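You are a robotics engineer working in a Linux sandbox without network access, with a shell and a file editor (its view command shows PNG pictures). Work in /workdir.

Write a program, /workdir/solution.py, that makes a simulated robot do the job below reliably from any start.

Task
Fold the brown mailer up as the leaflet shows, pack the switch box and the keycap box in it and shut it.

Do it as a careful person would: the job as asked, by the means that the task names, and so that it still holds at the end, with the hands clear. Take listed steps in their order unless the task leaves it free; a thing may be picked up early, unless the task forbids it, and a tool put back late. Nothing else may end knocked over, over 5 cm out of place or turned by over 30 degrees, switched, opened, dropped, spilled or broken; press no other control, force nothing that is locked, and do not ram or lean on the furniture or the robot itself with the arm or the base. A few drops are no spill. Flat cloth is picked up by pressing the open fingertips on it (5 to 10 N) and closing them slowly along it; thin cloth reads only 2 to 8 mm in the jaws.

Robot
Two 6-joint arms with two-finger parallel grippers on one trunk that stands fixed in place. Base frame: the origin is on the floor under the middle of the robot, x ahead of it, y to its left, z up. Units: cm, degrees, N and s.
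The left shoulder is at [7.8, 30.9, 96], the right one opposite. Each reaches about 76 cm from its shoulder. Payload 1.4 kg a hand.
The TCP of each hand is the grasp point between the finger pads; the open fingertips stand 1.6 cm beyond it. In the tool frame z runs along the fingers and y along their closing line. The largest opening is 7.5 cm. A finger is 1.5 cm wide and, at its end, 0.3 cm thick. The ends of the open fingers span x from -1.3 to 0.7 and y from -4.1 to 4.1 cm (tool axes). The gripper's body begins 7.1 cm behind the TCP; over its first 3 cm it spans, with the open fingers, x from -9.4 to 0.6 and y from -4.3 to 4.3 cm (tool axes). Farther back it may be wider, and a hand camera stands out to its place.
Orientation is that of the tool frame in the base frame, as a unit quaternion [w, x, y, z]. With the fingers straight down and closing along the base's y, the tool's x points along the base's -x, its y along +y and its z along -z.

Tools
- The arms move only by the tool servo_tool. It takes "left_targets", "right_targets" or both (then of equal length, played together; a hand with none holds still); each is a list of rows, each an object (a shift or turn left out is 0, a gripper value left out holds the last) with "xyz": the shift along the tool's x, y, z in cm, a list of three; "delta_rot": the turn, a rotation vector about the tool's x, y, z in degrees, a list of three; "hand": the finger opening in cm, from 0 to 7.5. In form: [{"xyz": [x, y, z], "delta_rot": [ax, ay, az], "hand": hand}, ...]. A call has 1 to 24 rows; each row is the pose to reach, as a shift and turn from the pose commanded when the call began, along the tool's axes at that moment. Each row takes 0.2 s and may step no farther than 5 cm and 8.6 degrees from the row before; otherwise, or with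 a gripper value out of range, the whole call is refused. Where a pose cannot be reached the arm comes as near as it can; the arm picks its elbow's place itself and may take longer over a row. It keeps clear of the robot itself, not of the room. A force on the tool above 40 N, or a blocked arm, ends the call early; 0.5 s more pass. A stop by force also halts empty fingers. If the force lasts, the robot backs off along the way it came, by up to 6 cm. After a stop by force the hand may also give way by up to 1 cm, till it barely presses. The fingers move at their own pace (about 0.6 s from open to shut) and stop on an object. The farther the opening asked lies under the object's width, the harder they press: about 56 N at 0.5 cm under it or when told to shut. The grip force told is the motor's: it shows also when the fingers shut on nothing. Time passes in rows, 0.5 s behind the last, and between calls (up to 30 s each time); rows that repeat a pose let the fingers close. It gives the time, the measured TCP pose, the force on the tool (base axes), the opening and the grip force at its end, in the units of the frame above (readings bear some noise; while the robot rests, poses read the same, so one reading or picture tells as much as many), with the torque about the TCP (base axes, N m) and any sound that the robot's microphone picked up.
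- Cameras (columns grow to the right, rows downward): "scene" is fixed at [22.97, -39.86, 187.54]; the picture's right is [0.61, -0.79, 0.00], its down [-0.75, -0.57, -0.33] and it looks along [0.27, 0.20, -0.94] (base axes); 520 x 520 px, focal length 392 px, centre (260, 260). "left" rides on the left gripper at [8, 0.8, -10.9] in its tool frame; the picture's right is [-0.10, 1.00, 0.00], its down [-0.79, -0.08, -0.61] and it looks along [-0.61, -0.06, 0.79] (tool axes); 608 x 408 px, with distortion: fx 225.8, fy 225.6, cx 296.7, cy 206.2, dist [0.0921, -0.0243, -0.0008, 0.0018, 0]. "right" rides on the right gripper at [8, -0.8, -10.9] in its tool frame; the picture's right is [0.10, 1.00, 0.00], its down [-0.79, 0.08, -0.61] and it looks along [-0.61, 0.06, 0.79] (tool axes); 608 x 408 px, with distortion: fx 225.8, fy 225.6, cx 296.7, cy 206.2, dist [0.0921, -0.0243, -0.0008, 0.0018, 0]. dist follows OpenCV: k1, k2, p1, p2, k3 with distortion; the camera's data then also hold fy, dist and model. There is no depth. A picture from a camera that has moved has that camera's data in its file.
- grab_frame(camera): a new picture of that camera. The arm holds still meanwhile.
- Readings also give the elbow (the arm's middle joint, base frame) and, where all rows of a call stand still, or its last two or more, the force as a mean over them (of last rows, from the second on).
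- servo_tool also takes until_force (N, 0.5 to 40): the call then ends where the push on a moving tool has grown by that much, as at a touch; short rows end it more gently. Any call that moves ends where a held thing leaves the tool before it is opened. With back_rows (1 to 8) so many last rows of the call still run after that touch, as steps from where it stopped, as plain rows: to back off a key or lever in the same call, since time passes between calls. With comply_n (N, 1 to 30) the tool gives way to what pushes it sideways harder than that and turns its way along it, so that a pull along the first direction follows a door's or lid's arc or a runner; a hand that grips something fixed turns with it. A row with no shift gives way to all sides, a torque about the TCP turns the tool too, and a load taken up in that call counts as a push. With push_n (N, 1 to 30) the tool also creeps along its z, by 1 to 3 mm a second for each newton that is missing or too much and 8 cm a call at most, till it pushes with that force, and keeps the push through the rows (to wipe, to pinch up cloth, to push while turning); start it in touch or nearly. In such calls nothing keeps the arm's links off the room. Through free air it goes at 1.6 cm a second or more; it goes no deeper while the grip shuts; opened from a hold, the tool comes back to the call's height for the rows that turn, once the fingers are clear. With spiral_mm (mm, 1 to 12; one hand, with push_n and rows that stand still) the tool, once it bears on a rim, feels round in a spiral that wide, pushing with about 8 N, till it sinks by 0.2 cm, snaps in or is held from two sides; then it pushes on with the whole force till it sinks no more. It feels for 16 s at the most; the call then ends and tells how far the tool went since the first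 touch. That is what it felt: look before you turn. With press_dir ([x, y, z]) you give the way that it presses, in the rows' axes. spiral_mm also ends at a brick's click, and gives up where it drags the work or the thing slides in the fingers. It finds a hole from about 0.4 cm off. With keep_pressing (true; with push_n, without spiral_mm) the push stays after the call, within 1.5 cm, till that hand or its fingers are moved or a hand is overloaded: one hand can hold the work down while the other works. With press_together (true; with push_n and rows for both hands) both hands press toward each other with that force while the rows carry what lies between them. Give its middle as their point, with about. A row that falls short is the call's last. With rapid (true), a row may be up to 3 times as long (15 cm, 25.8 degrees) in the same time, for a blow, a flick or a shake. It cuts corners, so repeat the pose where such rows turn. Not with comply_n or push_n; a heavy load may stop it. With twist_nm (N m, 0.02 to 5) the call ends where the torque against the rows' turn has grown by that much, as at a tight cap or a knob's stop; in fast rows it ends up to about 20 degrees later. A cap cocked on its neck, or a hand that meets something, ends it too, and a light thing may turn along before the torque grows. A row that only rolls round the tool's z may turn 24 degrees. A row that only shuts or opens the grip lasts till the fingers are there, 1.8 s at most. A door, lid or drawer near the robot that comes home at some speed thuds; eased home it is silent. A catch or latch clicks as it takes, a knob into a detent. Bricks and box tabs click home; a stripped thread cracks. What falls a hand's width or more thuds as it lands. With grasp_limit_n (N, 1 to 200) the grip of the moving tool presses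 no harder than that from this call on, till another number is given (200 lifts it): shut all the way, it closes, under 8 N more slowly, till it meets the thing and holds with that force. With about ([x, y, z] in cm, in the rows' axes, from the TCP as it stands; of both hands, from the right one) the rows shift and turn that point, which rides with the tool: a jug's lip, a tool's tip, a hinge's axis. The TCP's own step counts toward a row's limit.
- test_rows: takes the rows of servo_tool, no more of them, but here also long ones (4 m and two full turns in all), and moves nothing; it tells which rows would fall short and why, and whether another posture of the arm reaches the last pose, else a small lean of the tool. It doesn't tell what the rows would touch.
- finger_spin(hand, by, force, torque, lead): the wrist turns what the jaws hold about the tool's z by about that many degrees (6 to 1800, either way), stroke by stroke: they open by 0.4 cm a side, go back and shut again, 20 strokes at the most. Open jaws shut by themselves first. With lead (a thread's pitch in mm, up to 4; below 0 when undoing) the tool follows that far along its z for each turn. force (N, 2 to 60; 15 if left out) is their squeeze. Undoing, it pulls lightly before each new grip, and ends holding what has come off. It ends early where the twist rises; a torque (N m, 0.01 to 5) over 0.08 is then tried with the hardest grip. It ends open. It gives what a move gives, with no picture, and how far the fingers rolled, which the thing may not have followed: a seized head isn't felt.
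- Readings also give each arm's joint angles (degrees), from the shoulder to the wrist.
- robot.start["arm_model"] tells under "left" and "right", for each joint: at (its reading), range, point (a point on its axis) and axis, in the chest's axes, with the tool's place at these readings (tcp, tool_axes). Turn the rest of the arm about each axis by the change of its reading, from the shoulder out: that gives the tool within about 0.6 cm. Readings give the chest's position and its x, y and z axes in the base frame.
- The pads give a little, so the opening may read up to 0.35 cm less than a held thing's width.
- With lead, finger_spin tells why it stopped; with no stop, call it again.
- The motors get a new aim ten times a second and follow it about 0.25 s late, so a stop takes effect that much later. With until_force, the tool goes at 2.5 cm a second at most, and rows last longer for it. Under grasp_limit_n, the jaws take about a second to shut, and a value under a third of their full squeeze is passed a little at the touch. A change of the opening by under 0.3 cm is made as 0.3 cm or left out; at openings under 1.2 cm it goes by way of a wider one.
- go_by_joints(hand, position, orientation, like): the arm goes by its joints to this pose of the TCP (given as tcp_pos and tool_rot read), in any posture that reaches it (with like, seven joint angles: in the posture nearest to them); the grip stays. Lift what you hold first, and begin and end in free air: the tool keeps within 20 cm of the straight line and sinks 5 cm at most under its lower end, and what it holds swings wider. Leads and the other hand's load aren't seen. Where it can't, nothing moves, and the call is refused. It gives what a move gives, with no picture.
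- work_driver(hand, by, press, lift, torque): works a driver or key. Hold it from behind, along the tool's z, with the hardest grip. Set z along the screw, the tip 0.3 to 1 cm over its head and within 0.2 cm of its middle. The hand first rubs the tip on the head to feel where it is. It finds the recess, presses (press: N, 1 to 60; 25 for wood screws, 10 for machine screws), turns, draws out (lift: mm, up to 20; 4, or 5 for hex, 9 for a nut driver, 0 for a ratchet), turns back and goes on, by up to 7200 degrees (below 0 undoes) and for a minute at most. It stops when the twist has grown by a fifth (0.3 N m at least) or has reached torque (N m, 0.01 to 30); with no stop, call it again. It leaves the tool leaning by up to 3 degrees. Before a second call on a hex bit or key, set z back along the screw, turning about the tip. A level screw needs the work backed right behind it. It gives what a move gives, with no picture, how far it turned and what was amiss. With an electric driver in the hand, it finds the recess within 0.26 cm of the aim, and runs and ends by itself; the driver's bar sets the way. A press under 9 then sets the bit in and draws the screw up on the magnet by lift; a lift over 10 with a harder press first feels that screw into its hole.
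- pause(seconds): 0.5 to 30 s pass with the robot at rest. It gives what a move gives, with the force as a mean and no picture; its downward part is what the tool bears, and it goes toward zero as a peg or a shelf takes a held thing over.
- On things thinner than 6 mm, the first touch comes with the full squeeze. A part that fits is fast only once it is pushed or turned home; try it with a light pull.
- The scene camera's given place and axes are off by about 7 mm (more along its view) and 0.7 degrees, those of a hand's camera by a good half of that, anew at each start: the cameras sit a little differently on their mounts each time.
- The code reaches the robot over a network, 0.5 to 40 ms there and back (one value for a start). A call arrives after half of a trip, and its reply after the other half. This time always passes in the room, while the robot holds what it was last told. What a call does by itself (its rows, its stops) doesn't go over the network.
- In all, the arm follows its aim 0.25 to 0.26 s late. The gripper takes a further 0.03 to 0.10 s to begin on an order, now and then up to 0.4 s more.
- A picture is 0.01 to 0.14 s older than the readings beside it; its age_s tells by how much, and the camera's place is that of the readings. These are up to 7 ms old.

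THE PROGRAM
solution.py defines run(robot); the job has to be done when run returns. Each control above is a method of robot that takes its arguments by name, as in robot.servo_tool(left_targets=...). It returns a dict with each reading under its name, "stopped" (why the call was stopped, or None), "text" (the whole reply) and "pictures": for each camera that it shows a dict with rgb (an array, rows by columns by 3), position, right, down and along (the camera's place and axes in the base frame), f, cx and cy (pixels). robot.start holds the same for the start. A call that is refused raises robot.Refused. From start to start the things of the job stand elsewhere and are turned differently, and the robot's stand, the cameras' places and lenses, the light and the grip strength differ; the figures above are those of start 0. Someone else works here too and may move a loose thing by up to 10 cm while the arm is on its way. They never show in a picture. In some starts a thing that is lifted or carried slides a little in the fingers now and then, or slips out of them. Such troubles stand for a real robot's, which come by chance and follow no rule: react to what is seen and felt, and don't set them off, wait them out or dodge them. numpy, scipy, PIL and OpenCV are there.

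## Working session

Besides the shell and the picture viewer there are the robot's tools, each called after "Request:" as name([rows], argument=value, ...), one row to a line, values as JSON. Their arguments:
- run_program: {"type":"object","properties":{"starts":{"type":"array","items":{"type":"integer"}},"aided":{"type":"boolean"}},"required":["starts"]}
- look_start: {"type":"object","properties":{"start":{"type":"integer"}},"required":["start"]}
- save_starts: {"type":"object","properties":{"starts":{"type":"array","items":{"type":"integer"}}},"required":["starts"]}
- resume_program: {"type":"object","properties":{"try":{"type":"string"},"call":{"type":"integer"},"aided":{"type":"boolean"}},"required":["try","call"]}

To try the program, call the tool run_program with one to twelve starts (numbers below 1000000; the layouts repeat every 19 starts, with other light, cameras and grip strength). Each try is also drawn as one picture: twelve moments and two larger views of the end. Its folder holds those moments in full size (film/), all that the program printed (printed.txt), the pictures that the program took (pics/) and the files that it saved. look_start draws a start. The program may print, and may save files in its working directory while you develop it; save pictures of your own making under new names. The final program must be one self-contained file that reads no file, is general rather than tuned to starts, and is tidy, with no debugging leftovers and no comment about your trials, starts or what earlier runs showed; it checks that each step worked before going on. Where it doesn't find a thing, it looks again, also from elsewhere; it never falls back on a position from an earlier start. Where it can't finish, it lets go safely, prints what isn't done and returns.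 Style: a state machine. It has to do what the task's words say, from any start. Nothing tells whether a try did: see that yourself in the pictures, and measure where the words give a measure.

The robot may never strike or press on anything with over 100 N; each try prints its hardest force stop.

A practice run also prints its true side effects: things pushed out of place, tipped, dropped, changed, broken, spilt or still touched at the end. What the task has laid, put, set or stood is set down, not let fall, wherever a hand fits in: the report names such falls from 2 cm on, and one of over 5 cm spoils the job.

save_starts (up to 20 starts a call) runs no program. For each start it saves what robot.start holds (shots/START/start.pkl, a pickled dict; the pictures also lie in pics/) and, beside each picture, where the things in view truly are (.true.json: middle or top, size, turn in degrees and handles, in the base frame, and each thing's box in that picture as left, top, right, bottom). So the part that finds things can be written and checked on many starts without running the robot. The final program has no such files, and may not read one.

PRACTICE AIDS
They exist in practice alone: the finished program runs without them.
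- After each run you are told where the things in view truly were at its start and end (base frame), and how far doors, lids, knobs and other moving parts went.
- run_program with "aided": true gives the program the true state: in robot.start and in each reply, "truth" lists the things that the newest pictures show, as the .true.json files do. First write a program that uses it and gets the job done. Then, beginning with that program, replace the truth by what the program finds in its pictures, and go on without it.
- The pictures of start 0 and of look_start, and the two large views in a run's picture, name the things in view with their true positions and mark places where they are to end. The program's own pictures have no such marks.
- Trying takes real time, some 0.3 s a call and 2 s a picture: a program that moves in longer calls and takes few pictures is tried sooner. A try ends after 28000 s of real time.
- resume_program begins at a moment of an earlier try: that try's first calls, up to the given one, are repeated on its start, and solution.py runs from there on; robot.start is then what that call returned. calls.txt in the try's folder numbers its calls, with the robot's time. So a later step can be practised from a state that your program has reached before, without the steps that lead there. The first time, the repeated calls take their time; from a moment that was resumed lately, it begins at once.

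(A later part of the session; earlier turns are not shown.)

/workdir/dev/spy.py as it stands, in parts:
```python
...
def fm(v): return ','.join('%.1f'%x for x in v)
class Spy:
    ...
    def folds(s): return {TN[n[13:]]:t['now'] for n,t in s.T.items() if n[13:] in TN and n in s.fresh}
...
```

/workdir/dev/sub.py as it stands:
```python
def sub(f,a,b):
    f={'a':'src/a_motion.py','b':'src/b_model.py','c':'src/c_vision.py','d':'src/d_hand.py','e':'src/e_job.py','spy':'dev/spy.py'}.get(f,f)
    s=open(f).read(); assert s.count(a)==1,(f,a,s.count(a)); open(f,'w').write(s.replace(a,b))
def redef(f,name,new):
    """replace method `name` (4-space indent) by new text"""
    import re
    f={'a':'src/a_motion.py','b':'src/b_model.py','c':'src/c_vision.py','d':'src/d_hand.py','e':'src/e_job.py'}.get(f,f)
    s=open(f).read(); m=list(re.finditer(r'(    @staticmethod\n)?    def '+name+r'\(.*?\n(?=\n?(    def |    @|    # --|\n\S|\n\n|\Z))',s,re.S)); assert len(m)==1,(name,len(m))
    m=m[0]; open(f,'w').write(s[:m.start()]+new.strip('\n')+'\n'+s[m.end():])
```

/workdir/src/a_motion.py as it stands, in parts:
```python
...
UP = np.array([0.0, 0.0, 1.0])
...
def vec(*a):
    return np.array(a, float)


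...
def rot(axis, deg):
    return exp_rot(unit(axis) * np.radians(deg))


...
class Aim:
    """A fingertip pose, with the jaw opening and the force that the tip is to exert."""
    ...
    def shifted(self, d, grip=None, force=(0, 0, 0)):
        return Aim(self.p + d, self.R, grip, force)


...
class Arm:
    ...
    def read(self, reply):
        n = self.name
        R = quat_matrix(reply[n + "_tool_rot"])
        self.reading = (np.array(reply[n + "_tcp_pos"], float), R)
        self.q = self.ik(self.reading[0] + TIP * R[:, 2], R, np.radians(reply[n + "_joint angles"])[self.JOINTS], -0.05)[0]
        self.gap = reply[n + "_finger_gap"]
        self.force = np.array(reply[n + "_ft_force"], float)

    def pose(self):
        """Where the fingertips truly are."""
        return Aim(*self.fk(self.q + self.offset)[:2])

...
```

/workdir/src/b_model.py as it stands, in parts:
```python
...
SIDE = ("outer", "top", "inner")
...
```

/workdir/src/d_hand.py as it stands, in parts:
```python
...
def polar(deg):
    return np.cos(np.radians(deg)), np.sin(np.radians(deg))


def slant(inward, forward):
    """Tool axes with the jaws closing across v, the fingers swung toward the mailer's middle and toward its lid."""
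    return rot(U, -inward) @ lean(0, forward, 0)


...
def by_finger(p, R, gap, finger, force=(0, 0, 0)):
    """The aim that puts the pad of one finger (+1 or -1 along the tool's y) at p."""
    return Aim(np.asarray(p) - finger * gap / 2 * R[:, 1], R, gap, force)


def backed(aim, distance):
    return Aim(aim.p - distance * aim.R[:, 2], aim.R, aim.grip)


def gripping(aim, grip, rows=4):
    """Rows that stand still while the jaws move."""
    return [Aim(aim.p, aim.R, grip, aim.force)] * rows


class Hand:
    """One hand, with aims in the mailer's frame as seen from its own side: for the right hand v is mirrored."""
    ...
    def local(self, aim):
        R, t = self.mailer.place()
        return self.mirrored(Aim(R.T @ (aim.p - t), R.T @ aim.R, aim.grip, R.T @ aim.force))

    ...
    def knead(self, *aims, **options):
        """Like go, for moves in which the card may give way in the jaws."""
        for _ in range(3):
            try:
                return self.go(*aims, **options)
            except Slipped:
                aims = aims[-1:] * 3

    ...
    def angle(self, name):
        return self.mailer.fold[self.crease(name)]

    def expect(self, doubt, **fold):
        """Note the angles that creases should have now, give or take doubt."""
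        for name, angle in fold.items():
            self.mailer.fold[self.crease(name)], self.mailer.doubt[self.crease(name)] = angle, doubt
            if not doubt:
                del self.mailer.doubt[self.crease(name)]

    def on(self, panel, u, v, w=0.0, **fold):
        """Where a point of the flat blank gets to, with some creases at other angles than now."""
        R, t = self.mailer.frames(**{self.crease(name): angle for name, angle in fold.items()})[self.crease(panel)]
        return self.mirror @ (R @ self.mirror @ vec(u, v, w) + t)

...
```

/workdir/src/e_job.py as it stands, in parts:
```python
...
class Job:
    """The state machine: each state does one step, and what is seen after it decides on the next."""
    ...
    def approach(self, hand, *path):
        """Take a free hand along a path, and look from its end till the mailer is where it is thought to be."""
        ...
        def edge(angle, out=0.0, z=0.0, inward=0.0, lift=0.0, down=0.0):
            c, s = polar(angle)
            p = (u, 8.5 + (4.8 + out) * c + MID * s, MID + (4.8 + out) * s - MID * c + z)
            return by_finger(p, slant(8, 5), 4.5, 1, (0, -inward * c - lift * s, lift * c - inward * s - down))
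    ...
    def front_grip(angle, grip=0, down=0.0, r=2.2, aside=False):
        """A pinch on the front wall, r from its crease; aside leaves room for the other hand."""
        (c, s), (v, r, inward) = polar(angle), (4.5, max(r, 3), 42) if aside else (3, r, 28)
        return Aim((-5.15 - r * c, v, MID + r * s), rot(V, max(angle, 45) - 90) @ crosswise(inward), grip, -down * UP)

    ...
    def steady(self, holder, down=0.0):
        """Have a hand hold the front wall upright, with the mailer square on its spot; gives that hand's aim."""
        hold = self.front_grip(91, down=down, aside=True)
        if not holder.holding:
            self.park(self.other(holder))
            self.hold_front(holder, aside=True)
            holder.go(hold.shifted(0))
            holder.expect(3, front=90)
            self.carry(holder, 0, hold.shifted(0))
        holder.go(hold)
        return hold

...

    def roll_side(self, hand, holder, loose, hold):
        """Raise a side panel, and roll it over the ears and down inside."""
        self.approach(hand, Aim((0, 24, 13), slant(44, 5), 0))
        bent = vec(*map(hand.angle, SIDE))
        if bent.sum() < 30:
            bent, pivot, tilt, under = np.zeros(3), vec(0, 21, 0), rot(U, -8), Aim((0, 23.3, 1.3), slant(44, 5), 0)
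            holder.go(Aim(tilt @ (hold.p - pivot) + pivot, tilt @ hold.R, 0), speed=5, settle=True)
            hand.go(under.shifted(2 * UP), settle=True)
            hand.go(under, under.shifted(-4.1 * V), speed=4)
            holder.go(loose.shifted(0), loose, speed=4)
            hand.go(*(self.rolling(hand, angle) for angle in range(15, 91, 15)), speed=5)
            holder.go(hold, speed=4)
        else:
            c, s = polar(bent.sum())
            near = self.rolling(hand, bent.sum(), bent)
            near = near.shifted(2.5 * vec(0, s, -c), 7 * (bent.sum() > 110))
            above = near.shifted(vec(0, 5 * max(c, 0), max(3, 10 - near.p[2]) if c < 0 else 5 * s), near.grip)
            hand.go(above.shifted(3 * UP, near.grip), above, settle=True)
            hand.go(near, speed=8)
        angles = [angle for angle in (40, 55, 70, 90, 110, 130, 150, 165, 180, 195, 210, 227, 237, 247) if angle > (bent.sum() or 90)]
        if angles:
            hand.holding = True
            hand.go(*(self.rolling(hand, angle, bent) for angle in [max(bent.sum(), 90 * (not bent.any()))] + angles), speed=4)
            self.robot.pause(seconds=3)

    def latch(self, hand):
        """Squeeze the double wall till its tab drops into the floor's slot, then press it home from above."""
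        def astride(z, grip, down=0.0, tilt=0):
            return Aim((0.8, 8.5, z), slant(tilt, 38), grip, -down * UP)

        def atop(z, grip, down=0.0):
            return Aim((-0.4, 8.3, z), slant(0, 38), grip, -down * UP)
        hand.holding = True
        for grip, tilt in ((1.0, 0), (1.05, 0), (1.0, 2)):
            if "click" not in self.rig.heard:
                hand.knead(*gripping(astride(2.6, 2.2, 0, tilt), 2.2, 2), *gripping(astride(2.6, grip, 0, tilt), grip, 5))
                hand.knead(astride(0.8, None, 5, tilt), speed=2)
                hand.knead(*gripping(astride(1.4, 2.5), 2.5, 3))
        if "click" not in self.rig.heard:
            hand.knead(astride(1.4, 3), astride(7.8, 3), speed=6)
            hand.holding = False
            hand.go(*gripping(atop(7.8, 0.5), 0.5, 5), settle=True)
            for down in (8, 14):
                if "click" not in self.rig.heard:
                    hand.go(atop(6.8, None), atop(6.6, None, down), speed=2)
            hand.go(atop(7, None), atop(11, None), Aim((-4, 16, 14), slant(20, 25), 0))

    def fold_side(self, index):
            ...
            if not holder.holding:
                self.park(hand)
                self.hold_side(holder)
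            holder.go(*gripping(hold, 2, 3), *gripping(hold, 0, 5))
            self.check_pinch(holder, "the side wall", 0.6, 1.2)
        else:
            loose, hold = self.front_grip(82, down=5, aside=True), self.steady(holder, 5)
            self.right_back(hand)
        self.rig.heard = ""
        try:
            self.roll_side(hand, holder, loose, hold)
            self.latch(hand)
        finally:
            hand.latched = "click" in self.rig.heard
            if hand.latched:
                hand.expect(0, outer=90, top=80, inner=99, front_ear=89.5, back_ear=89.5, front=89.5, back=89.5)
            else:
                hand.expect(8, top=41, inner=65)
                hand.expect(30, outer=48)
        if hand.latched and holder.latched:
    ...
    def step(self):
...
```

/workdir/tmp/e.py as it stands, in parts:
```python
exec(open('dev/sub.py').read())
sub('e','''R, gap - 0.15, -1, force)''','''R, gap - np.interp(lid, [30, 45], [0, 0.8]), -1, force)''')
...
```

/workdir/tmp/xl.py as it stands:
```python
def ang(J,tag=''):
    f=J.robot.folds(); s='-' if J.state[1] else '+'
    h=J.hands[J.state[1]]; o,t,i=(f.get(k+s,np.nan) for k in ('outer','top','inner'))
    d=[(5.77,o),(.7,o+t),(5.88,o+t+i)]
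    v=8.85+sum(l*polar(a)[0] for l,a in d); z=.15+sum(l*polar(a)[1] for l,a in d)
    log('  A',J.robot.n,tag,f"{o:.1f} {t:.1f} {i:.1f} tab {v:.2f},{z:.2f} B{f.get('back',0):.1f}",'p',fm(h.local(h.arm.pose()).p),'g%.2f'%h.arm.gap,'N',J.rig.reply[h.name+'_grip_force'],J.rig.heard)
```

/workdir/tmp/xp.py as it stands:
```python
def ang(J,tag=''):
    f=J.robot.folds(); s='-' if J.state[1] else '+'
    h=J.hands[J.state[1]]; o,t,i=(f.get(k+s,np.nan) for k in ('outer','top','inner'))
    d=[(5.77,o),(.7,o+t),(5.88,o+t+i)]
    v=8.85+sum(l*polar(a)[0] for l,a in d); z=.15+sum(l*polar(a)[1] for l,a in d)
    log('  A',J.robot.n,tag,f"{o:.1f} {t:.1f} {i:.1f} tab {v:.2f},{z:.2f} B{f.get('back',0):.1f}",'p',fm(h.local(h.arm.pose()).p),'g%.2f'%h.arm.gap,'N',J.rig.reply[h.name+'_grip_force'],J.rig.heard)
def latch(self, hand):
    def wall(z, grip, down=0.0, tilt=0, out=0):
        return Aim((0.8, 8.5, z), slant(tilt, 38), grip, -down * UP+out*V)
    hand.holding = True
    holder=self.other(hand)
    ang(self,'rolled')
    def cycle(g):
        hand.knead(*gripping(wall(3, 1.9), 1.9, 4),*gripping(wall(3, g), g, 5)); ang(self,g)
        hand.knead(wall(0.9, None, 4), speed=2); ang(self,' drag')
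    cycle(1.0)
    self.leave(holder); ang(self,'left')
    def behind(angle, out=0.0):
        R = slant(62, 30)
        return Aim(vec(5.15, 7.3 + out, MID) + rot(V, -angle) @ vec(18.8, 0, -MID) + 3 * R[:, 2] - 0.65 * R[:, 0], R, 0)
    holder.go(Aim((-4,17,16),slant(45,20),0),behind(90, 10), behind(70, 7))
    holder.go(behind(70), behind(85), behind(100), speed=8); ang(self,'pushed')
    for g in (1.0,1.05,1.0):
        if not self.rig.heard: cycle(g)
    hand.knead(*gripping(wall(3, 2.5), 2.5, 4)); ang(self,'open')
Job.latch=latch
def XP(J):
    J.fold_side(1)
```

Request:
resume_program(try="095_start0", call=193, aided=true)

```text
start 0: the program ran to its end; ended at 400 s after 25 calls; force stops 0; side effects: mailer flap is still touched; picture: runs/102_start0/film.png
truly, at the start (base frame, cm): brown mailer middle [44.0, -6.3, 74.1], turned -85.0 degrees; switch box middle [48.4, 21.3, 74.8], turned -147.0 degrees; brown mailer inside top [44.4, -6.3, 74.3], turned -85.0 degrees; keycap box middle [46.2, -34.2, 74.8], turned 161.0 degrees; screen spray middle [39.0, 40.6, 79.5], turned -90.0 degrees; air blower middle [38.5, 47.3, 79.8], turned -90.0 degrees; red lens brush middle [38.0, 53.8, 78.8], turned -90.0 degrees; putty pot middle [47.5, 43.3, 76.9], turned -90.0 degrees; lens fluid bottle middle [48.0, 50.3, 77.4], turned -90.0 degrees; swab tube middle [47.0, 55.6, 78.5], turned -90.0 degrees; folded teal t-shirt middle [51.4, -57.6, 76.9], turned -89.0 degrees; folded black t-shirt middle [53.1, -57.1, 74.9], turned -91.0 degrees; cleaning caddy middle [48.3, 47.8, 75.2], turned -90.0 degrees; brown mailer left inner wall middle [42.3, 11.7, 74.1], turned to -0.0 degrees (shut 90.0, open 0.0); brown mailer right inner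 wall middle [45.7, -24.4, 74.1], turned to -0.0 degrees (shut 90.0, open 0.0); brown mailer left wall top middle [42.6, 8.6, 74.1], turned to -0.0 degrees (shut 90.0, open 0.0)
truly, at the end (base frame, cm): brown mailer middle [45.5, 0.6, 74.1], turned -84.0 degrees; switch box middle [47.9, 31.9, 74.8], turned -176.0 degrees; keycap box middle [46.2, -34.2, 74.8], turned 161.0 degrees; brown mailer right inner wall middle [46.4, -7.4, 77.2], turned to 96.7 degrees (shut 90.0, open 0.0); brown mailer right outer wall middle [46.5, -8.2, 77.1], turned to 89.6 degrees (shut 90.0, open 0.0); brown mailer right wall top middle [46.4, -7.8, 80.0], turned to 82.5 degrees (shut 90.0, open 0.0); brown mailer right back ear middle [49.2, -7.5, 76.9], turned to 89.5 degrees (shut 90.0, open 0.0); brown mailer right front ear middle [43.6, -8.1, 76.9], turned to 89.5 degrees (shut 90.0, open 0.0); brown mailer tuck flap middle [49.7, 1.1, 92.4], turned to 1.5 degrees (shut 90.0, open 0.0); brown mailer left lid wing middle [50.0, 10.8, 85.0], turned to -24.4 degrees (shut 90.0, open 0.0); brown mailer right lid wing middle [51.2, -8.6, 85.0], turned to 1.0 degrees (shut 90.0, open 0.0); brown mailer lid middle [50.2, 1.2, 84.9], turned to 1.8 degrees (shut 90.0, open 0.0); brown mailer back wall middle [50.5, 1.2, 77.1], turned to 91.3 degrees (shut 90.0, open 0.0); brown mailer front wall middle [40.4, 0.1, 77.0], turned to 91.2 degrees (shut 90.0, open 0.0); brown mailer left back ear middle [47.4, 9.3, 76.9], turned to 91.6 degrees (shut 90.0, open 0.0); brown mailer left front ear middle [41.7, 8.6, 76.9], turned to 93.3 degrees (shut 90.0, open 0.0)
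truly, parts that move: brown mailer left inner wall turns from 90 (shut) to 0 (open) degrees: -0 at the start, -0 to 1.4 on the way, 1.3 at the end; brown mailer right inner wall turns from 90 (shut) to 0 (open) degrees: -0 at the start, -0 to 110 on the way, 96.7 at the end; brown mailer left wall top turns from 90 (shut) to 0 (open) degrees: -0 at the start, -0 to 0.7 on the way, 0.7 at the end; brown mailer left front ear turns from 90 (shut) to 0 (open) degrees: 99.5 at the start, 93.3 to 99.5 on the way, 93.3 at the end; brown mailer front wall turns from 90 (shut) to 0 (open) degrees: 91.5 at the start, 82.5 to 92.7 on the way, 91.2 at the end; brown mailer left outer wall turns from 90 (shut) to 0 (open) degrees: 0.5 at the start, 0.5 to 4.1 on the way, 0.7 at the end; brown mailer left back ear turns from 90 (shut) to 0 (open) degrees: 91.6 at the start, 91.6 to 91.6 on the way, 91.6 at the end; brown mailer right front ear turns from 90 (shut) to 0 (open) degrees: 71.7 at the start, 71.6 to 89.5 on the way, 89.5 at the end
```

```bash
cd /workdir && cat $(ls -d runs/* | tail -1)/log.txt | cut -c1-150
```

```text
  look 200 r q0.96 d-0.1,-0.2,-0.4 be-95/88
  A 210 rolled 88.9 90.3 73.1 tab 6.47,0.33 B83.6 p 0.4,8.4,2.5 g4.07 N 0.6 
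  call 211 ['stopped in row 4 (right hand): the held thing left the tool; the commanded pose is now the measured one']
  call 212 ['stopped in row 3 (right hand): the held thing left the tool; the commanded pose is now the measured one']
  A 213 1.0 90.0 70.1 110.0 tab 8.20,0.28 B83.5 p 0.5,8.3,2.8 g0.91 N 3.3 
  call 214 ['heard: click']
  A 214  drag 89.6 83.1 97.3 tab 8.20,0.13 B88.1 p 0.8,8.3,1.3 g0.95 N 4.1 heard: click
  A 215 left 89.6 83.1 97.3 tab 8.20,0.13 B88.4 p 0.8,8.3,1.3 g0.95 N 3.6 heard: click
  A 217 pushed 89.6 83.1 97.3 tab 8.20,0.13 B91.3 p 0.8,8.3,1.2 g0.95 N 3.2 heard: click
  A 218 open 89.6 82.5 96.7 tab 8.07,0.14 B91.3 p 0.8,9.0,2.9 g2.55 N 0.2 heard: click
END 218 M45.5,0.6,6 B=91 be+=92 be-=90 F=91 fe-=90 i-=97 L=2 o-=90 w+=-24 swi 47.9,31.9,74.8 key 46.2,-34.2,74.8
```

```bash
cd /workdir && cat tmp/xl.py - > tmp/xp.py <<'E'
def rolling(hand, angle, bent=(0, 0, 0)):
        def even(total):
            return vec(min(total, 90), *np.diff([0, min(0.85 * max(total - 90, 0), 90), max(total - 90, 0)]))
        fold = even(angle)
        r = np.interp(angle, [90, 120, 165, 190, 205, 227, 247], [3.8, 3.2, 1.6, 1.6, 2.4, 3.1, 4.0])
        off = np.interp(angle, [0, 40, 150, 180, 230], [0.8, 0.45, 0.35, 0.1, 0])
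        R = slant(np.interp(angle, [0, 40, 90, 180, 220], [45, 44, 30, 5, 0]), np.interp(angle, [0, 40, 90, 130], [5, 12, 30, 38]))
        press, pull = np.interp(angle, [0, 20, 90, 105, 130,165,190,205, 247], [0, 1.2, 1.5, 2.8,3, 4.5,6.5,4, 2.5]), np.interp(angle, [200, 240], [0, 1])
        c, s = polar(angle)
        return by_finger(hand.on("inner", 0.3, 15.32 + r, -off, **dict(zip(SIDE, fold))), R,
                         np.interp(angle, [135, 175, 215, 247], [0, 7, 7, 4]), -1, (0, pull * c - press * s, pull * s + press * c))
Job.rolling=staticmethod(rolling)
_go=Hand.go
def go(h,*aims,**k):
    if len(aims)>=8 and h is JOB.hands[JOB.state[1]] and traceback.extract_stack()[-2].name=='roll_side':
        for a in aims:
            _go(h,a,**k); ang(JOB,'e'+fm(h.local(h.arm.pose()).p-a.p))
    else:
        _go(h,*aims,**k)
        if 'latch' in [f.name for f in traceback.extract_stack()]: ang(JOB)
Hand.go=go
def XP(J):
    J.step()
E
dev/mk 0 "" runs/095_start0/st193.st tmp/xp.py
```

```text
(no output)
```

Request:
resume_program(try="095_start0", call=193, aided=true)

```text
start 0: the program ran to its end; ended at 422 s after 41 calls; force stops 0; side effects: mailer front is still touched; picture: runs/103_start0/film.png
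truly, at the start (base frame, cm): brown mailer middle [44.0, -6.3, 74.1], turned -85.0 degrees; switch box middle [48.4, 21.3, 74.8], turned -147.0 degrees; brown mailer inside top [44.4, -6.3, 74.3], turned -85.0 degrees; keycap box middle [46.2, -34.2, 74.8], turned 161.0 degrees; screen spray middle [39.0, 40.6, 79.5], turned -90.0 degrees; air blower middle [38.5, 47.3, 79.8], turned -90.0 degrees; red lens brush middle [38.0, 53.8, 78.8], turned -90.0 degrees; putty pot middle [47.5, 43.3, 76.9], turned -90.0 degrees; lens fluid bottle middle [48.0, 50.3, 77.4], turned -90.0 degrees; swab tube middle [47.0, 55.6, 78.5], turned -90.0 degrees; folded teal t-shirt middle [51.4, -57.6, 76.9], turned -89.0 degrees; folded black t-shirt middle [53.1, -57.1, 74.9], turned -91.0 degrees; cleaning caddy middle [48.3, 47.8, 75.2], turned -90.0 degrees; brown mailer left inner wall middle [42.3, 11.7, 74.1], turned to -0.0 degrees (shut 90.0, open 0.0); brown mailer right inner wall middle [45.7, -24.4, 74.1], turned to -0.0 degrees (shut 90.0, open 0.0); brown mailer left wall top middle [42.6, 8.6, 74.1], turned to -0.0 degrees (shut 90.0, open 0.0)
truly, at the end (base frame, cm): brown mailer middle [46.5, 1.3, 74.1], turned -89.0 degrees; switch box middle [47.9, 31.9, 74.8], turned -176.0 degrees; brown mailer inside top [46.9, 1.3, 74.3], turned -89.0 degrees; keycap box middle [46.2, -34.2, 74.8], turned 161.0 degrees; brown mailer left front ear middle [43.5, 9.4, 76.8], turned to 99.4 degrees (shut 90.0, open 0.0); brown mailer front wall middle [41.4, 1.2, 77.0], turned to 91.6 degrees (shut 90.0, open 0.0); brown mailer left back ear middle [49.6, 9.8, 77.1], turned to 91.6 degrees (shut 90.0, open 0.0); brown mailer left outer wall middle [46.3, 13.0, 74.2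], turned to 0.8 degrees (shut 90.0, open 0.0); brown mailer left wall top middle [46.3, 16.3, 74.2], turned to 1.2 degrees (shut 90.0, open 0.0); brown mailer back wall middle [51.9, 1.4, 77.1], turned to 84.5 degrees (shut 90.0, open 0.0); brown mailer right wall top middle [46.7, -11.3, 78.9], turned to 45.6 degrees (shut 90.0, open 0.0); brown mailer right inner wall middle [46.6, -8.7, 80.2], turned to 63.9 degrees (shut 90.0, open 0.0); brown mailer right lid wing middle [52.7, -8.4, 84.9], turned to 1.0 degrees (shut 90.0, open 0.0); brown mailer right front ear middle [43.8, -7.3, 76.8], turned to 87.4 degrees (shut 90.0, open 0.0); brown mailer lid middle [52.6, 1.4, 84.9], turned to 1.0 degrees (shut 90.0, open 0.0); brown mailer left inner wall middle [46.3, 19.4, 74.4], turned to 1.2 degrees (shut 90.0, open 0.0)
truly, parts that move: brown mailer left inner wall turns from 90 (shut) to 0 (open) degrees: -0 at the start, -0 to 1.3 on the way, 1.2 at the end; brown mailer right inner wall turns from 90 (shut) to 0 (open) degrees: -0 at the start, -0 to 112.6 on the way, 63.9 at the end; brown mailer left wall top turns from 90 (shut) to 0 (open) degrees: -0 at the start, -0 to 1.2 on the way, 1.2 at the end; brown mailer left front ear turns from 90 (shut) to 0 (open) degrees: 99.5 at the start, 99.4 to 99.5 on the way, 99.4 at the end; brown mailer front wall turns from 90 (shut) to 0 (open) degrees: 91.5 at the start, 82.4 to 92.7 on the way, 91.6 at the end; brown mailer left outer wall turns from 90 (shut) to 0 (open) degrees: 0.5 at the start, 0.5 to 4.1 on the way, 0.8 at the end; brown mailer left back ear turns from 90 (shut) to 0 (open) degrees: 91.6 at the start, 91.6 to 91.6 on the way, 91.6 at the end; brown mailer right front ear turns from 90 (shut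) to 0 (open) degrees: 71.7 at the start, 71.6 to 90 on the way, 87.4 at the end
```

```bash
cd /workdir && cat $(ls -d runs/* | tail -1)/log.txt | cut -c1-150
```

```text
== fold_side 1 call 193 t350 M46.8,1.1,1 B=68 be+=92 be-=88 F=92 fe+=100 fe-=72
  look 200 r q0.95 d-0.1,-0.2,-0.4 be-95/88
  A 209 e0.1,-0.3,0.3 81.5 6.9 6.1 tab 9.26,12.42 B83.5 p 0.4,9.1,10.7 g0.00 N 42.5 
  A 210 e-0.1,-0.7,0.3 90.4 9.7 8.0 tab 6.86,12.20 B83.5 p 0.2,7.3,10.3 g0.00 N 43.1 
  A 211 e-0.0,-0.2,0.1 90.4 19.4 12.2 tab 5.46,11.56 B83.5 p 0.3,6.8,9.1 g0.00 N 42.9 
  A 212 e-0.0,-1.3,0.2 90.3 49.4 13.4 tab 3.04,9.03 B83.5 p 0.3,6.7,7.8 g2.62 N 0.7 
  A 213 e-0.1,-0.7,-0.3 77.8 86.6 11.1 tab 3.53,6.44 B83.5 p 0.2,8.7,6.3 g5.21 N 0.0 
  A 214 e-0.3,-1.0,-0.1 79.4 89.5 13.3 tab 3.35,5.73 B83.6 p -0.0,9.1,5.9 g7.03 N 0.8 
  A 215 e-0.3,-0.6,0.1 80.9 77.8 34.8 tab 3.39,4.73 B83.7 p 0.0,9.2,5.6 g7.03 N 0.8 
  A 216 e0.1,-0.6,0.3 82.9 64.6 59.6 tab 3.74,3.57 B84.0 p 0.4,8.7,5.0 g7.03 N 0.6 
  A 217 e0.3,-0.3,0.5 85.6 58.3 81.7 tab 4.61,2.11 B84.5 p 0.6,8.5,4.3 g5.85 N 0.7 
  A 218 e0.1,0.2,-0.2 88.5 76.1 86.1 tab 6.38,0.55 B84.5 p 0.4,8.8,2.8 g4.94 N 0.2 
  A 219 e-0.0,0.1,-0.1 88.8 75.1 91.0 tab 6.77,0.44 B84.5 p 0.3,8.6,2.2 g3.95 N 0.7 
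  A 221  90.1 67.3 112.6 tab 8.19,0.31 B84.5 p 0.5,8.3,2.4 g0.84 N 43.5 
  A 222  90.1 67.6 112.3 tab 8.19,0.31 B84.5 p 0.5,8.2,2.1 g0.84 N 43.7 
  A 223  89.3 70.8 100.7 tab 7.32,0.35 B84.5 p 0.4,8.3,1.6 g2.47 N 0.0 
  A 224  89.8 69.5 108.3 tab 7.97,0.29 B84.4 p 0.6,8.2,2.4 g1.10 N 1.0 
  A 225  89.9 69.2 109.8 tab 8.09,0.29 B84.4 p 0.4,8.2,0.7 g1.06 N 0.1 
  A 226  89.9 68.9 109.0 tab 7.98,0.30 B84.4 p 0.5,8.6,1.0 g2.47 N 0.1 
  A 227  89.9 69.5 109.0 tab 8.04,0.29 B84.4 p 0.6,8.2,2.5 g1.03 N 3.1 
  A 228  90.0 69.1 110.7 tab 8.18,0.29 B84.4 p 0.6,8.1,1.0 g1.03 N 3.3 
  A 229  89.4 68.5 103.2 tab 7.35,0.37 B84.4 p 0.5,8.0,1.4 g2.55 N 0.4 
  A 230  53.1 46.1 64.3 tab 6.56,7.13 B84.0 p 0.6,8.3,7.9 g3.04 N 0.1 
  A 231  51.0 45.6 63.9 tab 6.86,7.29 B84.0 p -0.4,8.3,7.9 g0.46 N 0.1 
  A 232  48.9 50.1 69.9 tab 6.76,6.32 B84.1 p -0.6,8.4,6.5 g0.46 N 0.1 
  A 233  48.8 50.0 70.2 tab 6.77,6.31 B84.3 p -0.9,8.4,6.3 g0.46 N 0.1 
  A 234  nan 45.6 63.9 tab nan,nan B84.5 p -3.7,16.1,13.9 g0.00 N 42.6 
END 234 M46.5,1.3,1 B=84 be+=92 F=92 fe+=99 fe-=87 i-=64 w+=-24 swi 47.9,31.9,74.8 key 46.2,-34.2,74.8
```

```bash
cd /workdir && cat > tmp/ed.py <<'E'
exec(open('dev/sub.py').read())
sub('e','''        """Have a hand hold the front wall upright, with the mailer square on its spot; gives that hand's aim."""
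        hold = self.front_grip(91, down=down, aside=True)''','''        """Have a hand hold the front wall, with the mailer square on its spot; gives that hand's aim.

        The wall leans out a little, so that the side walls' tops pass its edge.
        """
        hold = self.front_grip(86.5, down=down, aside=True)''')
sub('e',"holder.expect(3, front=90)","holder.expect(3, front=88)")
sub('e',"((1.0, 0), (1.05, 0), (1.0, 2))","((1.0, 0), (1.05, 0))")
E
python3 tmp/ed.py; cat tmp/xl.py - > tmp/xp.py <<'E'
_go=Hand.go
def go(h,*aims,**k):
    _go(h,*aims,**k)
    if h.holding and h is JOB.hands[JOB.state[1]] or 'latch' in [f.name for f in traceback.extract_stack()]: ang(JOB,'F%.1f'%JOB.robot.folds().get('front',0))
Hand.go=go
def XP(J):
    while J.state and J.state[0]=='fold_side': J.step()
E
dev/mk 0 "" runs/095_start0/st193.st tmp/xp.py
```

```text
(no output)
```

Request:
resume_program(try="095_start0", call=193, aided=true)

```text
start 0: the program ran to its end; ended at 447 s after 54 calls; force stops 0; side effects: none; picture: runs/104_start0/film.png
truly, at the start (base frame, cm): brown mailer middle [44.0, -6.3, 74.1], turned -85.0 degrees; switch box middle [48.4, 21.3, 74.8], turned -147.0 degrees; brown mailer inside top [44.4, -6.3, 74.3], turned -85.0 degrees; keycap box middle [46.2, -34.2, 74.8], turned 161.0 degrees; screen spray middle [39.0, 40.6, 79.5], turned -90.0 degrees; air blower middle [38.5, 47.3, 79.8], turned -90.0 degrees; red lens brush middle [38.0, 53.8, 78.8], turned -90.0 degrees; putty pot middle [47.5, 43.3, 76.9], turned -90.0 degrees; lens fluid bottle middle [48.0, 50.3, 77.4], turned -90.0 degrees; swab tube middle [47.0, 55.6, 78.5], turned -90.0 degrees; folded teal t-shirt middle [51.4, -57.6, 76.9],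 turned -89.0 degrees; folded black t-shirt middle [53.1, -57.1, 74.9], turned -91.0 degrees; cleaning caddy middle [48.3, 47.8, 75.2], turned -90.0 degrees; brown mailer left inner wall middle [42.3, 11.7, 74.1], turned to -0.0 degrees (shut 90.0, open 0.0); brown mailer right inner wall middle [45.7, -24.4, 74.1], turned to -0.0 degrees (shut 90.0, open 0.0); brown mailer left wall top middle [42.6, 8.6, 74.1], turned to -0.0 degrees (shut 90.0, open 0.0)
truly, at the end (base frame, cm): brown mailer middle [47.2, 1.3, 74.1], turned -88.0 degrees; switch box middle [47.9, 31.9, 74.8], turned -176.0 degrees; brown mailer inside top [47.6, 1.3, 74.3], turned -88.0 degrees; keycap box middle [46.2, -34.2, 74.8], turned 161.0 degrees; screen spray middle [39.0, 40.6, 79.5], turned -90.0 degrees; air blower middle [38.5, 47.3, 79.8], turned -90.0 degrees; putty pot middle [47.5, 43.3, 76.9], turned -90.0 degrees; red lens brush middle [38.0, 53.8, 78.8], turned -90.0 degrees; lens fluid bottle middle [48.0, 50.3, 77.4], turned -90.0 degrees; swab tube middle [47.0, 55.6, 78.5], turned -90.0 degrees; cleaning caddy middle [48.3, 47.8, 75.2], turned -90.0 degrees; brown mailer left lid wing middle [53.0, 11.1, 85.0], turned to -24.4 degrees (shut 90.0, open 0.0); brown mailer left wall top middle [46.9, 9.8, 80.0], turned to 81.7 degrees (shut 90.0, open 0.0); brown mailer left front ear middle [43.9, 9.7, 77.0], turned to 89.4 degrees (shut 90.0, open 0.0); brown mailer left outer wall middle [46.9, 10.1, 77.1], turned to 89.6 degrees (shut 90.0, open 0.0); brown mailer right lid wing middle [52.9, -8.3, 85.0], turned to 1.0 degrees (shut 90.0, open 0.0)
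truly, parts that move: brown mailer left inner wall turns from 90 (shut) to 0 (open) degrees: -0 at the start, -0 to 110.4 on the way, 97.5 at the end; brown mailer right inner wall turns from 90 (shut) to 0 (open) degrees: -0 at the start, -0 to 110.2 on the way, 99.6 at the end; brown mailer left wall top turns from 90 (shut) to 0 (open) degrees: -0 at the start, -0 to 90.7 on the way, 81.7 at the end; brown mailer left front ear turns from 90 (shut) to 0 (open) degrees: 99.5 at the start, 88.2 to 99.5 on the way, 89.4 at the end; brown mailer front wall turns from 90 (shut) to 0 (open) degrees: 91.5 at the start, 79.8 to 91.5 on the way, 88.9 at the end; brown mailer left outer wall turns from 90 (shut) to 0 (open) degrees: 0.5 at the start, 0.2 to 90.3 on the way, 89.6 at the end; brown mailer left back ear turns from 90 (shut) to 0 (open) degrees: 91.6 at the start, 89.3 to 91.6 on the way, 89.4 at the end; brown mailer right front ear turns from 90 (shut) to 0 (open) degrees: 71.7 at the start, 71.6 to 90 on the way, 89.4 at the end
```

```bash
cd /workdir && cat $(ls -d runs/* | tail -1)/log.txt | cut -c1-150
```

```text
== fold_side 1 call 193 t350 M46.8,1.1,1 B=68 be+=92 be-=88 F=92 fe+=100 fe-=72
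  look 200 r q0.94 d-0.1,-0.2,-0.4 fe-78/72 be-97/88
  A 210 F87.0 88.9 89.4 74.6 tab 6.53,0.32 B84.4 p 0.4,8.5,2.5 g4.07 N 0.9 
  call 212 ['stopped in row 5 (right hand): the held thing left the tool; the commanded pose is now the measured one']
  A 213 F86.8 89.9 69.8 110.2 tab 8.19,0.28 B84.2 p 0.5,8.1,2.6 g0.87 N 18.5 
  A 214 F86.8 90.4 68.9 110.0 tab 8.08,0.29 B84.2 p 0.3,8.1,0.7 g0.99 N 14.3 
  A 215 F86.8 89.8 72.2 106.8 tab 8.08,0.26 B84.2 p 0.6,8.7,1.2 g2.47 N 0.2 
  A 216 F86.8 89.7 74.5 104.6 tab 8.08,0.23 B84.2 p 0.7,8.2,2.7 g1.06 N 0.6 
  call 217 ['heard: click']
  A 217 F86.9 89.6 81.0 99.3 tab 8.19,0.15 B87.3 p 0.0,8.3,0.7 g1.06 N 0.3 heard: click
  A 218 F87.5 89.6 80.6 98.9 tab 8.11,0.16 B87.8 p 0.3,8.8,1.0 g2.47 N 0.2 heard: click
== fold_side 0 call 218 t396 M46.7,1.8,2 t1 B=88 be+=92 be-=89 F=88 fe+=100 fe-=89 i-=99 o-=90
  look 223 l q0.97 d-0.1,0.1,0.5
  A 236 F88.5 88.9 90.6 71.6 tab 6.36,0.36 B88.4 p 0.2,8.8,2.2 g4.03 N 0.1 
  call 238 ['stopped in row 7 (left hand): the held thing left the tool; the commanded pose is now the measured one']
  A 239 F88.5 89.8 70.3 108.1 tab 8.03,0.28 B88.4 p 0.5,8.4,2.5 g1.03 N 1.9 
  A 240 F88.5 90.3 69.7 110.4 tab 8.20,0.28 B88.4 p 0.5,8.6,2.1 g0.84 N 42.5 
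  A 241 F88.5 89.1 73.5 96.8 tab 7.19,0.35 B88.4 p 0.4,8.4,1.2 g2.47 N 0.1 
  A 242 F88.5 90.0 70.9 109.1 tab 8.19,0.27 B0.0 p 0.7,8.6,2.5 g0.95 N 1.4 
  call 243 ['heard: click']
  A 243 F88.6 89.6 82.5 97.9 tab 8.20,0.14 B88.5 p 0.5,8.6,0.8 g0.95 N 1.9 heard: click
  A 244 F88.6 89.6 81.8 97.5 tab 8.09,0.15 B88.6 p 0.6,8.9,1.2 g2.43 N 0.1 heard: click
END 247 M47.2,1.3,2 fe+=89 i+=98 o+=90 w+=-24 swi 47.9,31.9,74.8 key 46.2,-34.2,74.8
```

```bash
cd /workdir && cat > tmp/ed.py <<'E'
exec(open('dev/sub.py').read())
redef('e','rolling','''
    def roll_side(self, hand, holder, loose, hold):
        """Raise a side panel, and roll it over the ears and down inside."""
        def outside(angle):
            bend = max(angle - 90, 0)
            top = min(0.8 * bend, 88)
            r = np.interp(angle, [90, 130, 190, 227, 247], [3.8, 3.2, 2.8, 3.2, 4])
            off = np.interp(angle, [0, 40, 150, 180, 230], [0.8, 0.45, 0.35, 0.1, 0])
            R = slant(np.interp(angle, [0, 40, 90, 180, 220], [45, 44, 30, 5, 0]), np.interp(angle, [0, 40, 90, 130], [5, 12, 30, 38]))
            force = np.interp(angle, [0, 20, 90, 105, 200, 247], [0, 1.2, 1.5, 2.8, 3.2, 2.5])
            return by_finger(hand.on("inner", 0.3, 15.32 + r, -off, outer=angle - bend, top=top, inner=bend - top), R,
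                             np.interp(angle, [135, 175, 215, 247], [0, 7, 7, 4]), -1, force * vec(0, -polar(angle)[1], polar(angle)[0]))
        pivot, tilt, under = vec(0, 21, 0), rot(U, -8), Aim((0, 23.3, 1.3), slant(44, 5), 0)
        holder.go(Aim(tilt @ (hold.p - pivot) + pivot, tilt @ hold.R, 0), speed=5, settle=True)
        hand.go(under.shifted(2 * UP), settle=True)
        hand.go(under, under.shifted(-4.1 * V), speed=4)
        holder.go(loose.shifted(0), loose, speed=4)
        hand.go(*map(outside, (15, 30, 45, 60, 75, 90)), speed=5)
        holder.go(hold, speed=4)
        hand.go(*map(outside, (110, 130, 150, 165, 180, 195, 210, 227, 237, 247)), speed=4)

    def XX(self): pass
''')
s=open('src/e_job.py').read()
a=s.index('    def XX(self)'); b=s.index('    def latch(')
s=s[:a]+'''    def gather_side(self, hand):
        """Close a side that has been rolled and has sprung open: one finger rights its wall, the other folds it in."""
        def pad(outer, r, inward, gap, force=0.0, down=0.0, off=0.0):
            c, s = polar(outer)
            return by_finger(hand.on("outer", 0, 8.85 + r, -off, outer=outer), slant(inward, 36), gap, 1, (0, -force * s, force * c - down))
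        outer = np.clip(hand.angle("outer"), 35, 90)
        near = pad(outer, 4, 48, 7.5, off=0.9)
        hand.go(backed(near, 9), backed(near, 4), settle=True)
        hand.go(near, *(pad(angle, 4, 44, 7.5, 2) for angle in np.linspace(outer, 90, 4)), speed=5)
        hand.go(pad(90, 4, 25, 4.6, 2), pad(90, 3.6, 12, 3.9, 1, 2.5), pad(90, 2.8, 0, 2.8, 0, 2), speed=3)

'''+s[b:]
open('src/e_job.py','w').write(s)
redef('e','latch','''
    def latch(self, hand):
        """Squeeze the double wall and draw it down till its tab clicks into the floor; failing that, press on its top."""
        def astride(z, grip, down=0.0):
            return Aim((0.8, 8.5, z), slant(0, 38), grip, -down * UP)

        def atop(z, grip, down=0.0):
            return Aim((0, 8.3, z), slant(0, 38), grip, -down * UP)
        hand.holding = True
        for grip in (1.05, 1.0, 1.05, 1.0):
            hand.knead(*gripping(astride(2.6, 2), 2, 3), *gripping(astride(2.6, grip), grip, 5))
            hand.knead(astride(0.8, None, 5), speed=2)
            hand.knead(*gripping(astride(1.4, 2.5), 2.5, 3))
            if "click" in self.rig.heard:
                return
        hand.knead(astride(1.4, 3), astride(7.8, 3), speed=6)
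        hand.holding = False
        hand.go(*gripping(atop(7.8, 0.5), 0.5, 5), settle=True)
        hand.go(atop(6.8, None), atop(6.6, None, 12), speed=2)
        hand.go(atop(7, None), atop(11, None), Aim((-4, 16, 14), slant(20, 25), 0))
''')
sub('e','''        self.rig.heard = ""
        try:
            self.roll_side(hand, holder, loose, hold)
''','''        self.approach(hand, Aim((0, 24, 13), slant(44, 5), 0))
        self.rig.heard = ""
        try:
            if hand.angle("top") + hand.angle("inner") < 65:
                self.roll_side(hand, holder, loose, hold)
            else:
                self.gather_side(hand)
''')
E
python3 tmp/ed.py; cat tmp/xl.py - > tmp/xp.py <<'E'
_go=Hand.go
def go(h,*aims,**k):
    _go(h,*aims,**k)
    if {'latch','gather_side'}&{f.name for f in traceback.extract_stack()}: ang(JOB,'F%.1f'%JOB.robot.folds().get('front',0))
Hand.go=go
import inspect,textwrap
_l=Job.latch
src=textwrap.dedent(inspect.getsource(Job.latch)) if 0 else None
N=[0]
def latch(self,hand):
    N[0]+=1
    def astride(z, grip, down=0.0): return Aim((0.8, 8.5, z), slant(0, 38), grip, -down * UP)
    def atop(z, grip, down=0.0): return Aim((0, 8.3, z), slant(0, 38), grip, -down * UP)
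    if N[0]>2: return _l(self,hand)
    if N[0]==2:
        for g in (1.05,1.0):
            hand.knead(*gripping(astride(2.6, 2), 2, 3), *gripping(astride(2.6, g), g, 5))
            hand.knead(astride(2.2, None, 0.5), speed=2)
            hand.knead(*gripping(astride(2.2, 2.5), 2.5, 3))
    hand.knead(astride(2.2, 3), astride(7.8, 3), speed=6)
    hand.holding = False
    hand.go(*gripping(atop(7.8, 0.5), 0.5, 5), settle=True)
    hand.go(atop(6.8, None), atop(6.6, None, 12), speed=2)
    hand.go(atop(7, None), atop(11, None), Aim((-4, 16, 14), slant(20, 25), 0))
Job.latch=latch
def XP(J):
    while J.state and J.state==('fold_side',1): J.step()
E
dev/mk 0 "" runs/095_start0/st193.st tmp/xp.py
```

```text
(no output)
```

Request:
resume_program(try="095_start0", call=193, aided=true)

```text
start 0: the program ran to its end; ended at 428 s after 43 calls; force stops 0; side effects: mailer front is still touched; picture: runs/105_start0/film.png
truly, at the start (base frame, cm): brown mailer middle [44.0, -6.3, 74.1], turned -85.0 degrees; switch box middle [48.4, 21.3, 74.8], turned -147.0 degrees; brown mailer inside top [44.4, -6.3, 74.3], turned -85.0 degrees; keycap box middle [46.2, -34.2, 74.8], turned 161.0 degrees; screen spray middle [39.0, 40.6, 79.5], turned -90.0 degrees; air blower middle [38.5, 47.3, 79.8], turned -90.0 degrees; red lens brush middle [38.0, 53.8, 78.8], turned -90.0 degrees; putty pot middle [47.5, 43.3, 76.9], turned -90.0 degrees; lens fluid bottle middle [48.0, 50.3, 77.4], turned -90.0 degrees; swab tube middle [47.0, 55.6, 78.5], turned -90.0 degrees; folded teal t-shirt middle [51.4, -57.6, 76.9], turned -89.0 degrees; folded black t-shirt middle [53.1, -57.1, 74.9], turned -91.0 degrees; cleaning caddy middle [48.3, 47.8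, 75.2], turned -90.0 degrees; brown mailer left inner wall middle [42.3, 11.7, 74.1], turned to -0.0 degrees (shut 90.0, open 0.0); brown mailer right inner wall middle [45.7, -24.4, 74.1], turned to -0.0 degrees (shut 90.0, open 0.0); brown mailer left wall top middle [42.6, 8.6, 74.1], turned to -0.0 degrees (shut 90.0, open 0.0)
truly, at the end (base frame, cm): brown mailer middle [46.9, 2.0, 74.2], turned -87.0 degrees; switch box middle [47.9, 31.9, 74.8], turned -176.0 degrees; brown mailer inside top [47.3, 2.0, 74.3], turned -87.0 degrees; keycap box middle [46.2, -34.2, 74.8], turned 161.0 degrees; brown mailer left front ear middle [43.5, 9.9, 77.0], turned to 99.4 degrees (shut 90.0, open 0.0); brown mailer front wall middle [41.6, 1.7, 77.0], turned to 86.9 degrees (shut 90.0, open 0.0); brown mailer left back ear middle [49.7, 10.5, 77.1], turned to 91.5 degrees (shut 90.0, open 0.0); brown mailer left outer wall middle [46.4, 13.7, 74.2], turned to 0.6 degrees (shut 90.0, open 0.0); brown mailer left wall top middle [46.2, 16.9, 74.2], turned to 1.2 degrees (shut 90.0, open 0.0); brown mailer back wall middle [52.3, 2.2, 77.1], turned to 85.1 degrees (shut 90.0, open 0.0); brown mailer right wall top middle [47.5, -10.6, 78.9], turned to 52.1 degrees (shut 90.0, open 0.0); brown mailer right inner wall middle [47.4, -7.8, 80.0], turned to 62.6 degrees (shut 90.0, open 0.0); brown mailer right lid wing middle [53.4, -7.6, 84.9], turned to -1.3 degrees (shut 90.0, open 0.0); brown mailer right front ear middle [44.3, -6.9, 77.0], turned to 83.5 degrees (shut 90.0, open 0.0); brown mailer lid middle [52.9, 2.2, 84.9], turned to 1.0 degrees (shut 90.0, open 0.0); brown mailer left inner wall middle [46.1, 20.1, 74.4], turned to 1.2 degrees (shut 90.0, open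 0.0)
truly, parts that move: brown mailer left inner wall turns from 90 (shut) to 0 (open) degrees: -0 at the start, -0 to 1.2 on the way, 1.2 at the end; brown mailer right inner wall turns from 90 (shut) to 0 (open) degrees: -0 at the start, -0 to 110.4 on the way, 62.6 at the end; brown mailer left wall top turns from 90 (shut) to 0 (open) degrees: -0 at the start, -0 to 1.2 on the way, 1.2 at the end; brown mailer left front ear turns from 90 (shut) to 0 (open) degrees: 99.5 at the start, 99.4 to 99.5 on the way, 99.4 at the end; brown mailer front wall turns from 90 (shut) to 0 (open) degrees: 91.5 at the start, 80.3 to 91.5 on the way, 86.9 at the end; brown mailer left outer wall turns from 90 (shut) to 0 (open) degrees: 0.5 at the start, 0.5 to 3.7 on the way, 0.6 at the end; brown mailer left back ear turns from 90 (shut) to 0 (open) degrees: 91.6 at the start, 91.5 to 91.6 on the way, 91.5 at the end; brown mailer right front ear turns from 90 (shut) to 0 (open) degrees: 71.7 at the start, 71.6 to 90 on the way, 83.5 at the end
```

```bash
cd /workdir && cat $(ls -d runs/* | tail -1)/log.txt | cut -c1-150
```

```text
== fold_side 1 call 193 t350 M46.8,1.1,1 B=68 be+=92 be-=88 F=92 fe+=100 fe-=72
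  look 200 r q0.95 d-0.1,-0.3,-0.6 fe-78/72 be-97/88
  A 210 F87.1 66.0 59.4 39.0 tab 5.13,7.57 B82.9 p 0.8,8.4,7.9 g2.96 N 0.0 
  A 212 F87.1 55.1 59.9 39.7 tab 6.54,8.03 B82.9 p -0.0,8.4,7.9 g0.57 N 0.1 
  A 213 F87.1 52.1 70.0 46.6 tab 6.26,6.45 B83.0 p -0.4,8.3,6.4 g0.57 N 0.1 
  A 214 F87.2 nan 48.4 34.2 tab nan,nan B83.1 p -3.9,16.1,14.1 g0.00 N 43.2 
== fold_side 1 call 214 t388 M46.5,1.7,2 B=83 be+=92 F=87 fe+=100 fe-=83 i-=34 w+=-24
  look 221 r q0.87 d-0.1,-0.1,-0.0 i-55/34! fe-61/83! t-35/48! be-95/88
  A 222 F87.3 45.5 48.4 34.2 tab 9.22,9.59 B86.0 p -2.3,12.2,7.3 g7.49 N 0.1 
  A 223 F87.3 88.8 48.2 34.0 tab 2.65,7.32 B85.6 p 0.3,6.2,7.0 g7.49 N 0.2 
  A 224 F87.4 88.7 94.6 58.9 tab 5.54,0.68 B85.1 p 0.0,7.3,3.0 g2.77 N 0.1 
  A 225 F86.7 90.4 72.7 98.6 tab 7.29,0.30 B85.4 p 0.8,7.8,3.0 g1.37 N 30.8 
  A 226 F86.7 90.4 71.8 100.5 tab 7.40,0.30 B85.4 p 0.8,7.8,3.0 g1.29 N 27.5 
  A 227 F86.8 88.7 76.2 89.7 tab 6.74,0.43 B85.4 p 0.9,7.9,2.7 g2.51 N 0.7 
  call 228 ['stopped in row 5 (right hand): the held thing left the tool; the commanded pose is now the measured one']
  call 229 ['stopped in row 2 (right hand): the held thing left the tool; the commanded pose is now the measured one']
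  call 230 ['stopped in row 2 (right hand): the held thing left the tool; the commanded pose is now the measured one']
  A 231 F86.9 89.9 69.7 110.4 tab 8.20,0.28 B85.3 p 0.8,8.1,2.8 g0.84 N 43.7 
  A 232 F86.8 89.0 71.0 97.8 tab 7.05,0.41 B85.3 p 0.9,8.1,2.6 g2.47 N 0.3 
  A 233 F86.9 50.8 52.1 62.6 tab 6.65,6.78 B84.8 p 0.8,8.7,7.7 g2.96 N 0.2 
  A 234 F86.9 50.7 52.1 62.6 tab 6.66,6.78 B84.8 p 0.0,8.4,7.7 g0.53 N 0.1 
  A 235 F86.8 49.5 54.4 65.6 tab 6.65,6.29 B85.0 p -0.4,8.3,6.3 g0.53 N 0.0 
  A 236 F86.9 nan 52.1 62.6 tab nan,nan B85.1 p -3.9,16.1,14.0 g0.00 N 40.4 
END 236 M46.9,2.0,3 B=85 be+=92 F=87 fe+=99 fe-=84 i-=63 w+=-24 swi 47.9,31.9,74.8 key 46.2,-34.2,74.8
```

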